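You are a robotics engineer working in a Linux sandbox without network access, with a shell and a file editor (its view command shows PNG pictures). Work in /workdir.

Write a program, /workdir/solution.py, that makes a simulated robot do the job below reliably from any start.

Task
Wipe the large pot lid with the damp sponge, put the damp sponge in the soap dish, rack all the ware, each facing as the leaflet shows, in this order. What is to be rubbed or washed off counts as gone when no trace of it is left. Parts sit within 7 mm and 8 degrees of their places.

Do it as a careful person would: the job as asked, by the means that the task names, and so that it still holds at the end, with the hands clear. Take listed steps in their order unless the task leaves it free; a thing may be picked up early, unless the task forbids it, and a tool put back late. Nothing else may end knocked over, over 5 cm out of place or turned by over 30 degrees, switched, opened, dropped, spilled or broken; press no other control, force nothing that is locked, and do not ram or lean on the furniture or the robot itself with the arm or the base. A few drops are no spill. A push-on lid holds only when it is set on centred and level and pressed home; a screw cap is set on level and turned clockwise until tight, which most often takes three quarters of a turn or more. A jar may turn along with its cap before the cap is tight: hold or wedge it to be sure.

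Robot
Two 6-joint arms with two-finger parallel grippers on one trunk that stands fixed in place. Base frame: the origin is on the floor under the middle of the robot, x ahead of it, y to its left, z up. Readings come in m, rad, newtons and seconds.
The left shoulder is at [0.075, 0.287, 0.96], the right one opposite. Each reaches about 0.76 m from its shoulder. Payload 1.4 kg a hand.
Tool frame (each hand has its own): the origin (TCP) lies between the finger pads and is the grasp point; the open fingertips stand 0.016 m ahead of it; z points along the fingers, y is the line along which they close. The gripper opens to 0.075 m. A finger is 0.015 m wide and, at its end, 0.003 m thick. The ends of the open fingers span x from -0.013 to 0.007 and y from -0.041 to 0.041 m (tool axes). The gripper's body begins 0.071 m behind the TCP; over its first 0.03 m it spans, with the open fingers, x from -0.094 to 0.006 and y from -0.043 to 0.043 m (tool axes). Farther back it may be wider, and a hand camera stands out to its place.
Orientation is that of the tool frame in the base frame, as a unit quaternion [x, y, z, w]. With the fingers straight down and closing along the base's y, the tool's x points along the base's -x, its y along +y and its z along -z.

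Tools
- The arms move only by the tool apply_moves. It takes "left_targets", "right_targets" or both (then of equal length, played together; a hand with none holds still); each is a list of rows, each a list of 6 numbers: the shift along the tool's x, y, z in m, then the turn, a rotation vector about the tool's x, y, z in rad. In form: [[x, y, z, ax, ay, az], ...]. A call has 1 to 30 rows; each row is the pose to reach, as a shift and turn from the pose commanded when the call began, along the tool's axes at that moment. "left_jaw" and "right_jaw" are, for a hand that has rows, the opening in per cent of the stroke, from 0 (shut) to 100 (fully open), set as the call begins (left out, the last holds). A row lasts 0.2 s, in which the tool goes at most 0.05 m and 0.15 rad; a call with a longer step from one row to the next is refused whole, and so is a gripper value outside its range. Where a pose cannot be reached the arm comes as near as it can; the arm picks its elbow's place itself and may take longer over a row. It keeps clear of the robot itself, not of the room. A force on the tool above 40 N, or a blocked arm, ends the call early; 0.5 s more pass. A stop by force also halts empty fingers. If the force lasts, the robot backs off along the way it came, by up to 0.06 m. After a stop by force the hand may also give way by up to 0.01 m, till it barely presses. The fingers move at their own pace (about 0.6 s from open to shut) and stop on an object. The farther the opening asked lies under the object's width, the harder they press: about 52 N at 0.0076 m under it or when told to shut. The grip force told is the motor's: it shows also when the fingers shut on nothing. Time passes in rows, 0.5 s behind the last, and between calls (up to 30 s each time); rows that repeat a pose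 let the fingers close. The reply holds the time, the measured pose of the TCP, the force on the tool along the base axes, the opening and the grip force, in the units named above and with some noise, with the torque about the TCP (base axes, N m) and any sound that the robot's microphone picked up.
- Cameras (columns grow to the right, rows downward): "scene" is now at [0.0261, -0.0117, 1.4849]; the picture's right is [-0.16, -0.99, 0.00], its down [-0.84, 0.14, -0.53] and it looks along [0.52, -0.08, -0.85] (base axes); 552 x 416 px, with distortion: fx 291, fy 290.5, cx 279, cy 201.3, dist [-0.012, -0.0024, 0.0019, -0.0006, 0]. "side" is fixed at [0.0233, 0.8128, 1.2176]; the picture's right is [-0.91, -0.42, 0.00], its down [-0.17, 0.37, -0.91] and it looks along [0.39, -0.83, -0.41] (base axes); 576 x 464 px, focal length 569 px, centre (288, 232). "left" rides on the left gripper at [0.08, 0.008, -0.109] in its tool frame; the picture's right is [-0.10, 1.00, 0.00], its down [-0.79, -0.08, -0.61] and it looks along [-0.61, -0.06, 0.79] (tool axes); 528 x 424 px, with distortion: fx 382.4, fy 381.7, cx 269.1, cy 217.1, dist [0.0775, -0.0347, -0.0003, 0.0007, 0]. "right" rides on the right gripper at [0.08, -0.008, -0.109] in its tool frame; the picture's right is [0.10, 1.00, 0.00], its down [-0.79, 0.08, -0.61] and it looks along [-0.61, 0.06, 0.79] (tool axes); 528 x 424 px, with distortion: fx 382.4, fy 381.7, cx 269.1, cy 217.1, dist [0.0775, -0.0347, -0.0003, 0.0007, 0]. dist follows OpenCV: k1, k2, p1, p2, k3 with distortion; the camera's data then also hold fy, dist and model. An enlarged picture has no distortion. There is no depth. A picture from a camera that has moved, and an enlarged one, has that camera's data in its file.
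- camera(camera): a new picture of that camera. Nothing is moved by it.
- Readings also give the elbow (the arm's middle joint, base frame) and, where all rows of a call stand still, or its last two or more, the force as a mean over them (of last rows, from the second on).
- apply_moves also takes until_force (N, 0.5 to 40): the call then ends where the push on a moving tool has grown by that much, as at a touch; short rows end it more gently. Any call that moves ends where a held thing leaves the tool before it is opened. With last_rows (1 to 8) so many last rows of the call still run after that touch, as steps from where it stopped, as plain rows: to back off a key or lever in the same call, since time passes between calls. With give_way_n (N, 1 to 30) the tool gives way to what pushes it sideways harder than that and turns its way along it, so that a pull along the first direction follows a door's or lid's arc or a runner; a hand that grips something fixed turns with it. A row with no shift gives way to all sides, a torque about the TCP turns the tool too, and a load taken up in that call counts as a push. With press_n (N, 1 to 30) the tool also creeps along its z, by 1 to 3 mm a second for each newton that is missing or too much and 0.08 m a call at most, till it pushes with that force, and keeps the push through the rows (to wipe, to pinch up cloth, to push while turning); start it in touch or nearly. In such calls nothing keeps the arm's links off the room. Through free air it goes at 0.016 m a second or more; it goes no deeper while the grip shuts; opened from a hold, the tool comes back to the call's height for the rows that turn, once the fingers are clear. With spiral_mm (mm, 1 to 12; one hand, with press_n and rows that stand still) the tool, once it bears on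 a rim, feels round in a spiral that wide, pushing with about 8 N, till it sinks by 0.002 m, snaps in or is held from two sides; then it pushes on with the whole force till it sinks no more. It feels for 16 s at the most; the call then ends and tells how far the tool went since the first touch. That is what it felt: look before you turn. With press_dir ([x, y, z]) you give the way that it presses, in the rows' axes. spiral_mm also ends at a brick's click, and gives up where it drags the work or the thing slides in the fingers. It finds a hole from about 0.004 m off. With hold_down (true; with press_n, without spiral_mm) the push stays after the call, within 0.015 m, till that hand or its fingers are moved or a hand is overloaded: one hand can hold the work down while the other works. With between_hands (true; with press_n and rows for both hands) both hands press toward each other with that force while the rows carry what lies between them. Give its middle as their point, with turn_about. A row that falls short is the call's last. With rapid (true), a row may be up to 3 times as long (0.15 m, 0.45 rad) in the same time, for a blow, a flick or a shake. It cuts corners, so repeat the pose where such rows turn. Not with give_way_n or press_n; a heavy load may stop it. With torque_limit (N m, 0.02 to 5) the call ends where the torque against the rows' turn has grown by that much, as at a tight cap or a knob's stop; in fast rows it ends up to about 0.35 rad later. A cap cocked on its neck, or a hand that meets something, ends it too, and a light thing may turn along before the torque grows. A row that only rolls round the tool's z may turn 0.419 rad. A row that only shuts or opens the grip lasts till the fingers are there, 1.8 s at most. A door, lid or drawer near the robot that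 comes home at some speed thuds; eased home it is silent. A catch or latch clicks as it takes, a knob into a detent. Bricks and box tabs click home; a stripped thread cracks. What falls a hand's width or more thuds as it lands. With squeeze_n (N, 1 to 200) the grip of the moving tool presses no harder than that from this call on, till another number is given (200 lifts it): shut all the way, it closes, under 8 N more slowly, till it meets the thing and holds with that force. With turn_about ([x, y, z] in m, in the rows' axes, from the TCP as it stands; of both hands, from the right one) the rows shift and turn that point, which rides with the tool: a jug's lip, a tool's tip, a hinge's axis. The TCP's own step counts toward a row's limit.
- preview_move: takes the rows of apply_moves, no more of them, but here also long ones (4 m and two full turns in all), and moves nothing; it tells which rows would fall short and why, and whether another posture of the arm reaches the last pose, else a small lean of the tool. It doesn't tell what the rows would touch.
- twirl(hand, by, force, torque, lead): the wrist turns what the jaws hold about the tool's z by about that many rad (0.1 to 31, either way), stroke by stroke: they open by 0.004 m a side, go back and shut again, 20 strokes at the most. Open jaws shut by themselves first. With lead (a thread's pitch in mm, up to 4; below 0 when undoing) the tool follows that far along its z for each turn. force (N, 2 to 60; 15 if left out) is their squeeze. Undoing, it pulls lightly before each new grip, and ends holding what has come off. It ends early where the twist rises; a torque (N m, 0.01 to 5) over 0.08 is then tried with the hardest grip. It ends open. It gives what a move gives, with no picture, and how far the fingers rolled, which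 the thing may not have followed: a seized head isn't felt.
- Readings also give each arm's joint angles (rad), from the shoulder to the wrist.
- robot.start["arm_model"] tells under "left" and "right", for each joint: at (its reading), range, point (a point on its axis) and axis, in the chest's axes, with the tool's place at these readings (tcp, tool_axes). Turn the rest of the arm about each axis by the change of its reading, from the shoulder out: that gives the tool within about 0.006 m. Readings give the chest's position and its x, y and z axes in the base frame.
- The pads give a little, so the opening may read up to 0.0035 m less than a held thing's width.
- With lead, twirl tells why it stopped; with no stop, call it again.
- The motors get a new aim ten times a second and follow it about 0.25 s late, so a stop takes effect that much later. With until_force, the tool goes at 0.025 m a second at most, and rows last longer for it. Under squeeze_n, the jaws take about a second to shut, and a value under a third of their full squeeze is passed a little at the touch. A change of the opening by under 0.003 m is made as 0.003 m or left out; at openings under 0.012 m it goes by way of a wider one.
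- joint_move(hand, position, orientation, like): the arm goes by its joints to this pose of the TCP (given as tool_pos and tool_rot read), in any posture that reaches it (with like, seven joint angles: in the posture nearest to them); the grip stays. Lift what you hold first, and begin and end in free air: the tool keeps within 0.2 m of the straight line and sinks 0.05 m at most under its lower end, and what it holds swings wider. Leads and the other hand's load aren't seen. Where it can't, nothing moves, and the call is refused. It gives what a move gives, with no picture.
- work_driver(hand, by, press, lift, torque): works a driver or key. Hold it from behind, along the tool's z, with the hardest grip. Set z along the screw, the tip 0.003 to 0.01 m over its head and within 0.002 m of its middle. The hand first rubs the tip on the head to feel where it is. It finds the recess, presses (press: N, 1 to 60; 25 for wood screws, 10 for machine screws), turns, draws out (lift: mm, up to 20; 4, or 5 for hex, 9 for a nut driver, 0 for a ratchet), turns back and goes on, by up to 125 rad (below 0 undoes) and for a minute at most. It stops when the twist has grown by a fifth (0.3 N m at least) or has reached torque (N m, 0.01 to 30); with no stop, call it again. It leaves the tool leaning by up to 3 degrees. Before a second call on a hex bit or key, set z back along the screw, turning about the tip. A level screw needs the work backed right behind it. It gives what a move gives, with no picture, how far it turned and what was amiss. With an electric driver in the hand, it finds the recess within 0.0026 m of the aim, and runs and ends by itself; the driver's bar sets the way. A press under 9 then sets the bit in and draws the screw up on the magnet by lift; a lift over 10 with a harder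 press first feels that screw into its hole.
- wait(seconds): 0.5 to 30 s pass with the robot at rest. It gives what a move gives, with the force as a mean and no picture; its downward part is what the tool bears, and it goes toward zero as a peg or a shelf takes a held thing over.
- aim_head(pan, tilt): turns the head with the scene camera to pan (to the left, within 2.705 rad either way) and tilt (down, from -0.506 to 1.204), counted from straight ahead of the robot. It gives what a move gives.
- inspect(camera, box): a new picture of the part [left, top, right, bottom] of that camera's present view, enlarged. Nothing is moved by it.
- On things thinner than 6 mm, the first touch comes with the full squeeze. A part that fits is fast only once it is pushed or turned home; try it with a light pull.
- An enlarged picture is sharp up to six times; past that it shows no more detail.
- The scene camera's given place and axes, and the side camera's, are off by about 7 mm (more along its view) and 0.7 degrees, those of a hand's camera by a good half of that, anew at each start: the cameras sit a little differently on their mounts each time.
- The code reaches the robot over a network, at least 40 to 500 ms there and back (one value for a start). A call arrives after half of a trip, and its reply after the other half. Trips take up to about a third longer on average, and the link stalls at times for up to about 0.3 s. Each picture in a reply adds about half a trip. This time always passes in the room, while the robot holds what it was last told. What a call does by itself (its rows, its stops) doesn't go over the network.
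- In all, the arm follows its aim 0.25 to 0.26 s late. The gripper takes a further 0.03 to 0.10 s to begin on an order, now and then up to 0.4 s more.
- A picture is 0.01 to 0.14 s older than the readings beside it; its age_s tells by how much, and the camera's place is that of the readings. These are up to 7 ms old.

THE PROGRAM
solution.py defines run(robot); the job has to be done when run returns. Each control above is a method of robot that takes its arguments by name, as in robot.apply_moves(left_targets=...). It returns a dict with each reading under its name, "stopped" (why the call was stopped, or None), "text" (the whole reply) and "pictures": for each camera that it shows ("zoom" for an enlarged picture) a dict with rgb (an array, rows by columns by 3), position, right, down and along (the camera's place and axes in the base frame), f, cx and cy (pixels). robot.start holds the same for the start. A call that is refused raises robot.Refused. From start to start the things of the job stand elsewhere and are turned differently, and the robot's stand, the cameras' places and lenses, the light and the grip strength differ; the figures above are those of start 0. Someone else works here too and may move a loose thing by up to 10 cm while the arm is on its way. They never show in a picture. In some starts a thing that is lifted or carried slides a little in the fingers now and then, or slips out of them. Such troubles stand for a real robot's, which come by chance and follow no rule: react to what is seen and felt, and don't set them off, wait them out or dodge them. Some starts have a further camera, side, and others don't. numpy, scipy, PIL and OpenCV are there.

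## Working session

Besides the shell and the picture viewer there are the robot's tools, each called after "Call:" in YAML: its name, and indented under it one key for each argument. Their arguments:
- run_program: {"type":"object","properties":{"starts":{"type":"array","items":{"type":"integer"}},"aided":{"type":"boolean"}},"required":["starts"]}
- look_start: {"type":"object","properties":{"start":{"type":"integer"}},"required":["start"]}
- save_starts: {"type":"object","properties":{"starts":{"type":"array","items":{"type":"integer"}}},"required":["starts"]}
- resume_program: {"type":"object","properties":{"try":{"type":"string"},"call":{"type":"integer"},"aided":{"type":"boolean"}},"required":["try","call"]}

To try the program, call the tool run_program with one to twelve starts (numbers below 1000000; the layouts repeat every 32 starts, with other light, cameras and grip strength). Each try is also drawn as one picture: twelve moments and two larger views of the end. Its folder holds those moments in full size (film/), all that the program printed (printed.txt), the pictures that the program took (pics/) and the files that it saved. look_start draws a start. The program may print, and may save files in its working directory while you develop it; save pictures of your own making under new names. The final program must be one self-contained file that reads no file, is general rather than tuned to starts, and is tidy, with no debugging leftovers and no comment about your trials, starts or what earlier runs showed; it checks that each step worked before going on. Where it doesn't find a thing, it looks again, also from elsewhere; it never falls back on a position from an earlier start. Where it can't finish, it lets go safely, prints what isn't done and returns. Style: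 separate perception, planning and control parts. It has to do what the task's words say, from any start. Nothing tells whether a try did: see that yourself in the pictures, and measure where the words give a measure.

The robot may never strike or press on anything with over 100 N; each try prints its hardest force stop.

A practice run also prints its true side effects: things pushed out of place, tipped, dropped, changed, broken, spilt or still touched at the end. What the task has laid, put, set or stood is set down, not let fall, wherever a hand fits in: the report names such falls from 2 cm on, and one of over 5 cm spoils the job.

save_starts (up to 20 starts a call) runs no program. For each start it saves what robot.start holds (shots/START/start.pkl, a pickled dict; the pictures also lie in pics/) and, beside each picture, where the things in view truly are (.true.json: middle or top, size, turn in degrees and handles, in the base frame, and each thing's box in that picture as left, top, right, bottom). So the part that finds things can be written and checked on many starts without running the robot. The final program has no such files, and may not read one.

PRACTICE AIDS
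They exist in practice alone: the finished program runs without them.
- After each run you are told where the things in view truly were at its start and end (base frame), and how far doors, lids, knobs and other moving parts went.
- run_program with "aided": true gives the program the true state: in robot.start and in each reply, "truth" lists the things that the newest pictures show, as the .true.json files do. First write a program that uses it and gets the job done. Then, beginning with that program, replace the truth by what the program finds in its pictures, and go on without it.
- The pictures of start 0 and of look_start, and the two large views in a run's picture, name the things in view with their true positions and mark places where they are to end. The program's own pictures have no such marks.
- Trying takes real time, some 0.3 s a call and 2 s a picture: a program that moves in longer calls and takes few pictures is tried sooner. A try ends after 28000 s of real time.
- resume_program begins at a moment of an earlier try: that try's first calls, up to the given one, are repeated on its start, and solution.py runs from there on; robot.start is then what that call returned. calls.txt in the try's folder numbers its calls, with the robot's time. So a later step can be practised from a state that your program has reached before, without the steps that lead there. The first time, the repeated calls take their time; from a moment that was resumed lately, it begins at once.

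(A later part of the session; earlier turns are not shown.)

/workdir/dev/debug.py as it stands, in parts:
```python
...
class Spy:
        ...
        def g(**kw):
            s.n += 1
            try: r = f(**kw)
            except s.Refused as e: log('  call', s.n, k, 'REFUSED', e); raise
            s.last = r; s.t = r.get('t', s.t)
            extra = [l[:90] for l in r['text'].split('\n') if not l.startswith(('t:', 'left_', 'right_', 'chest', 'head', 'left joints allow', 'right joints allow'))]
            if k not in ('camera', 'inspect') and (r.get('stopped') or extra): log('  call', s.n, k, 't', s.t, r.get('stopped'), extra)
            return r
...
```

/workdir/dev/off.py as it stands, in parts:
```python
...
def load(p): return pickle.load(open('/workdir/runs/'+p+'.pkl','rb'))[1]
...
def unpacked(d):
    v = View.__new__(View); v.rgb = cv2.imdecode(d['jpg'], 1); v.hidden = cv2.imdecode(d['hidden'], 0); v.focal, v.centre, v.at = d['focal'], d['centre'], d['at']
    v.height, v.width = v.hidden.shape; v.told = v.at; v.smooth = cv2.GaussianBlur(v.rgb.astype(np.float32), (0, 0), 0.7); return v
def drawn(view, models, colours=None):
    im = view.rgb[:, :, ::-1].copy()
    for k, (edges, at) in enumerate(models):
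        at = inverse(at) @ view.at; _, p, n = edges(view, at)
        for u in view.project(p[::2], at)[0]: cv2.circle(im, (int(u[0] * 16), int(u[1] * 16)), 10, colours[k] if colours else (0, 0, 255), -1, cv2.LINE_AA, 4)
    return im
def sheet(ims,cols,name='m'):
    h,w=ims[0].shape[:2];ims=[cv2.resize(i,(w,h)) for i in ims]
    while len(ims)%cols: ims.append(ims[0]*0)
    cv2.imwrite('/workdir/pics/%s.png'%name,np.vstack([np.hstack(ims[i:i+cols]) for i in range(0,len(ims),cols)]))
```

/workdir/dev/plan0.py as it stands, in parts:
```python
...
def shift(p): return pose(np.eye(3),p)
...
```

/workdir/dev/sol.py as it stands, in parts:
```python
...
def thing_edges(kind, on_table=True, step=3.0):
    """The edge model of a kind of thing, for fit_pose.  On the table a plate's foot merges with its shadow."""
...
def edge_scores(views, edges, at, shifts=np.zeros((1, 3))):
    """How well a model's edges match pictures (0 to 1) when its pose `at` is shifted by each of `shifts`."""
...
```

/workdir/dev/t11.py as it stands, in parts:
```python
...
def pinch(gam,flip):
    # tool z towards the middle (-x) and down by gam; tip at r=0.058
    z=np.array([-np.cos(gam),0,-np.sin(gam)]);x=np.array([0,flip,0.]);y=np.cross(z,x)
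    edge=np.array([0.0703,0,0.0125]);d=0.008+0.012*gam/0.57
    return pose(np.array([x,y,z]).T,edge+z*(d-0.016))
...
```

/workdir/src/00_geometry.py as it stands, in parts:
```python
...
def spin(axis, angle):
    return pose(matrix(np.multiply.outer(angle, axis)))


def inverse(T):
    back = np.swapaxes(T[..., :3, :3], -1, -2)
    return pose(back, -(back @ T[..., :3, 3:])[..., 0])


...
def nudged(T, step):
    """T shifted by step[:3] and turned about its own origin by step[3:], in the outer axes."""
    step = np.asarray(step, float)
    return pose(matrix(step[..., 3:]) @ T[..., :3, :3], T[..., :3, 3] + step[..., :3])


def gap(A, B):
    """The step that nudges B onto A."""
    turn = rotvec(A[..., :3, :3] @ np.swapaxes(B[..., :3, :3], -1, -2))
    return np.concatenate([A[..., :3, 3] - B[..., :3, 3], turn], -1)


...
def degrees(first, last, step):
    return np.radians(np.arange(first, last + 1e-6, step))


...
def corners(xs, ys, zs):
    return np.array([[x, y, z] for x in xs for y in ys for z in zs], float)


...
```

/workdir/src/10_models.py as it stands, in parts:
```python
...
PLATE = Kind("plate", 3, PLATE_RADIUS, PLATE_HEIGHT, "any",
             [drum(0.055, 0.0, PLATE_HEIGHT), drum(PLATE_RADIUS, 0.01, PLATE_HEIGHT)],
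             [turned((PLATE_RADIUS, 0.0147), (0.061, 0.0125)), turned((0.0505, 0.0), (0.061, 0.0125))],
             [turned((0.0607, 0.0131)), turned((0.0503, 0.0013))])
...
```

```bash
cd /workdir/dev && cat > t38.py <<'E'
from off import *
pick=['12/d036','13/d021','13/d026','14/d030','15/d022','15/d027','17/d017','17/d049','19/d062','20/d017','22/d051','23/d050','23/d077','24/d047','25/d017','26/d017','22/d021','15/d043']
ims=[]
for p in pick:
    d=pickle.load(open('../runs/035_start%s_heldplate.pkl'%p,'rb'));vs=[unpacked(v) for v in d['views']];g=d['guess'];e=thing_edges(PLATE,False)
    sg=np.sign(g[1,2]);pinch=shift(0,0,0.012);tl=degrees(-4,9,1)
    sw=nudged(g,np.r_[gap(d['at'],g)[0],0,gap(d['at'],g)[2],0,0,0])
    sc=[max(edge_scores(vs[:1],e,pinch@spin(X,sg*t)@inverse(pinch)@sw,corners((0,),(-0.001,-0.0005,0,0.0005,0.001),(0,)))) for t in tl]
    print(p,'fit tilt %.1f'%np.degrees(sg*gap(d['at'],g)[3]),'hand best %.0f'%np.degrees(tl[np.argmax(sc)]),np.array(sc))
    a=vs[0].rgb[:220,190:340,::-1];b=drawn(vs[0],[(e,d['at'])])[:220,190:340]
    ims.append(cv2.resize(np.hstack([a,b]),None,fx=1.6,fy=1.6,interpolation=cv2.INTER_CUBIC))
sheet(ims[:16],4)
E
python3 t38.py
```

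```text
12/d036 fit tilt -2.8 hand best -2 [0.28 0.49 0.6  0.43 0.17 0.12 0.22 0.3  0.37 0.28 0.21 0.12 0.07 0.01]
13/d021 fit tilt -3.2 hand best -2 [ 0.31  0.38  0.4   0.18 -0.05  0.03  0.13  0.13  0.15  0.09  0.04  0.   -0.02 -0.01]
13/d026 fit tilt -1.2 hand best -2 [0.39 0.54 0.67 0.65 0.63 0.57 0.44 0.31 0.18 0.13 0.11 0.1  0.14 0.13]
14/d030 fit tilt -3.7 hand best -1 [0.24 0.2  0.34 0.49 0.34 0.29 0.28 0.4  0.32 0.26 0.18 0.15 0.1  0.08]
15/d022 fit tilt 3.0 hand best -1 [0.22 0.35 0.44 0.51 0.28 0.04 0.02 0.18 0.17 0.12 0.14 0.12 0.07 0.04]
15/d027 fit tilt -4.5 hand best -2 [0.46 0.63 0.66 0.64 0.61 0.56 0.44 0.32 0.16 0.11 0.07 0.05 0.04 0.07]
17/d017 fit tilt -0.2 hand best -1 [ 0.11  0.08  0.28  0.44  0.32  0.21  0.15  0.21  0.12  0.05 -0.02 -0.07 -0.07 -0.08]
17/d049 fit tilt 4.2 hand best -2 [ 0.06  0.25  0.48  0.46  0.28 -0.01  0.06  0.24  0.35  0.23  0.33  0.19  0.11  0.05]
19/d062 fit tilt -2.7 hand best -1 [ 0.12  0.36  0.59  0.59  0.26 -0.04 -0.02  0.11  0.14  0.12  0.18  0.14  0.09  0.07]
20/d017 fit tilt -0.6 hand best -1 [0.45 0.68 0.68 0.7  0.64 0.6  0.51 0.42 0.37 0.3  0.28 0.22 0.14 0.14]
22/d051 fit tilt -4.6 hand best -2 [0.49 0.62 0.65 0.63 0.61 0.53 0.39 0.26 0.17 0.15 0.14 0.1  0.05 0.06]
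23/d050 fit tilt -3.5 hand best -3 [ 0.46  0.56  0.44  0.14  0.19  0.27  0.22  0.26  0.19  0.11  0.05  0.02 -0.02 -0.06]
23/d077 fit tilt -2.9 hand best -2 [ 0.3   0.4   0.52  0.39  0.21  0.24  0.18  0.3   0.21  0.15  0.06  0.05 -0.03 -0.  ]
24/d047 fit tilt -0.2 hand best -1 [0.21 0.25 0.4  0.49 0.39 0.37 0.26 0.46 0.34 0.28 0.21 0.17 0.13 0.07]
25/d017 fit tilt -3.5 hand best -1 [ 0.31  0.41  0.46  0.47  0.12 -0.02  0.06  0.17  0.17  0.09  0.14  0.1   0.02  0.05]
26/d017 fit tilt -3.9 hand best -1 [ 0.28  0.25  0.3   0.36  0.17  0.15  0.21  0.15  0.21  0.14  0.09 -0.03 -0.02 -0.08]
22/d021 fit tilt -10.9 hand best 0 [ 0.06 -0.02 -0.03  0.03  0.09  0.04  0.03 -0.03 -0.01 -0.03 -0.06 -0.08 -0.09 -0.16]
15/d043 fit tilt -7.0 hand best -4 [ 0.29  0.15  0.13  0.13  0.09  0.02  0.02  0.07  0.12  0.06 -0.01 -0.02 -0.03 -0.04]
```

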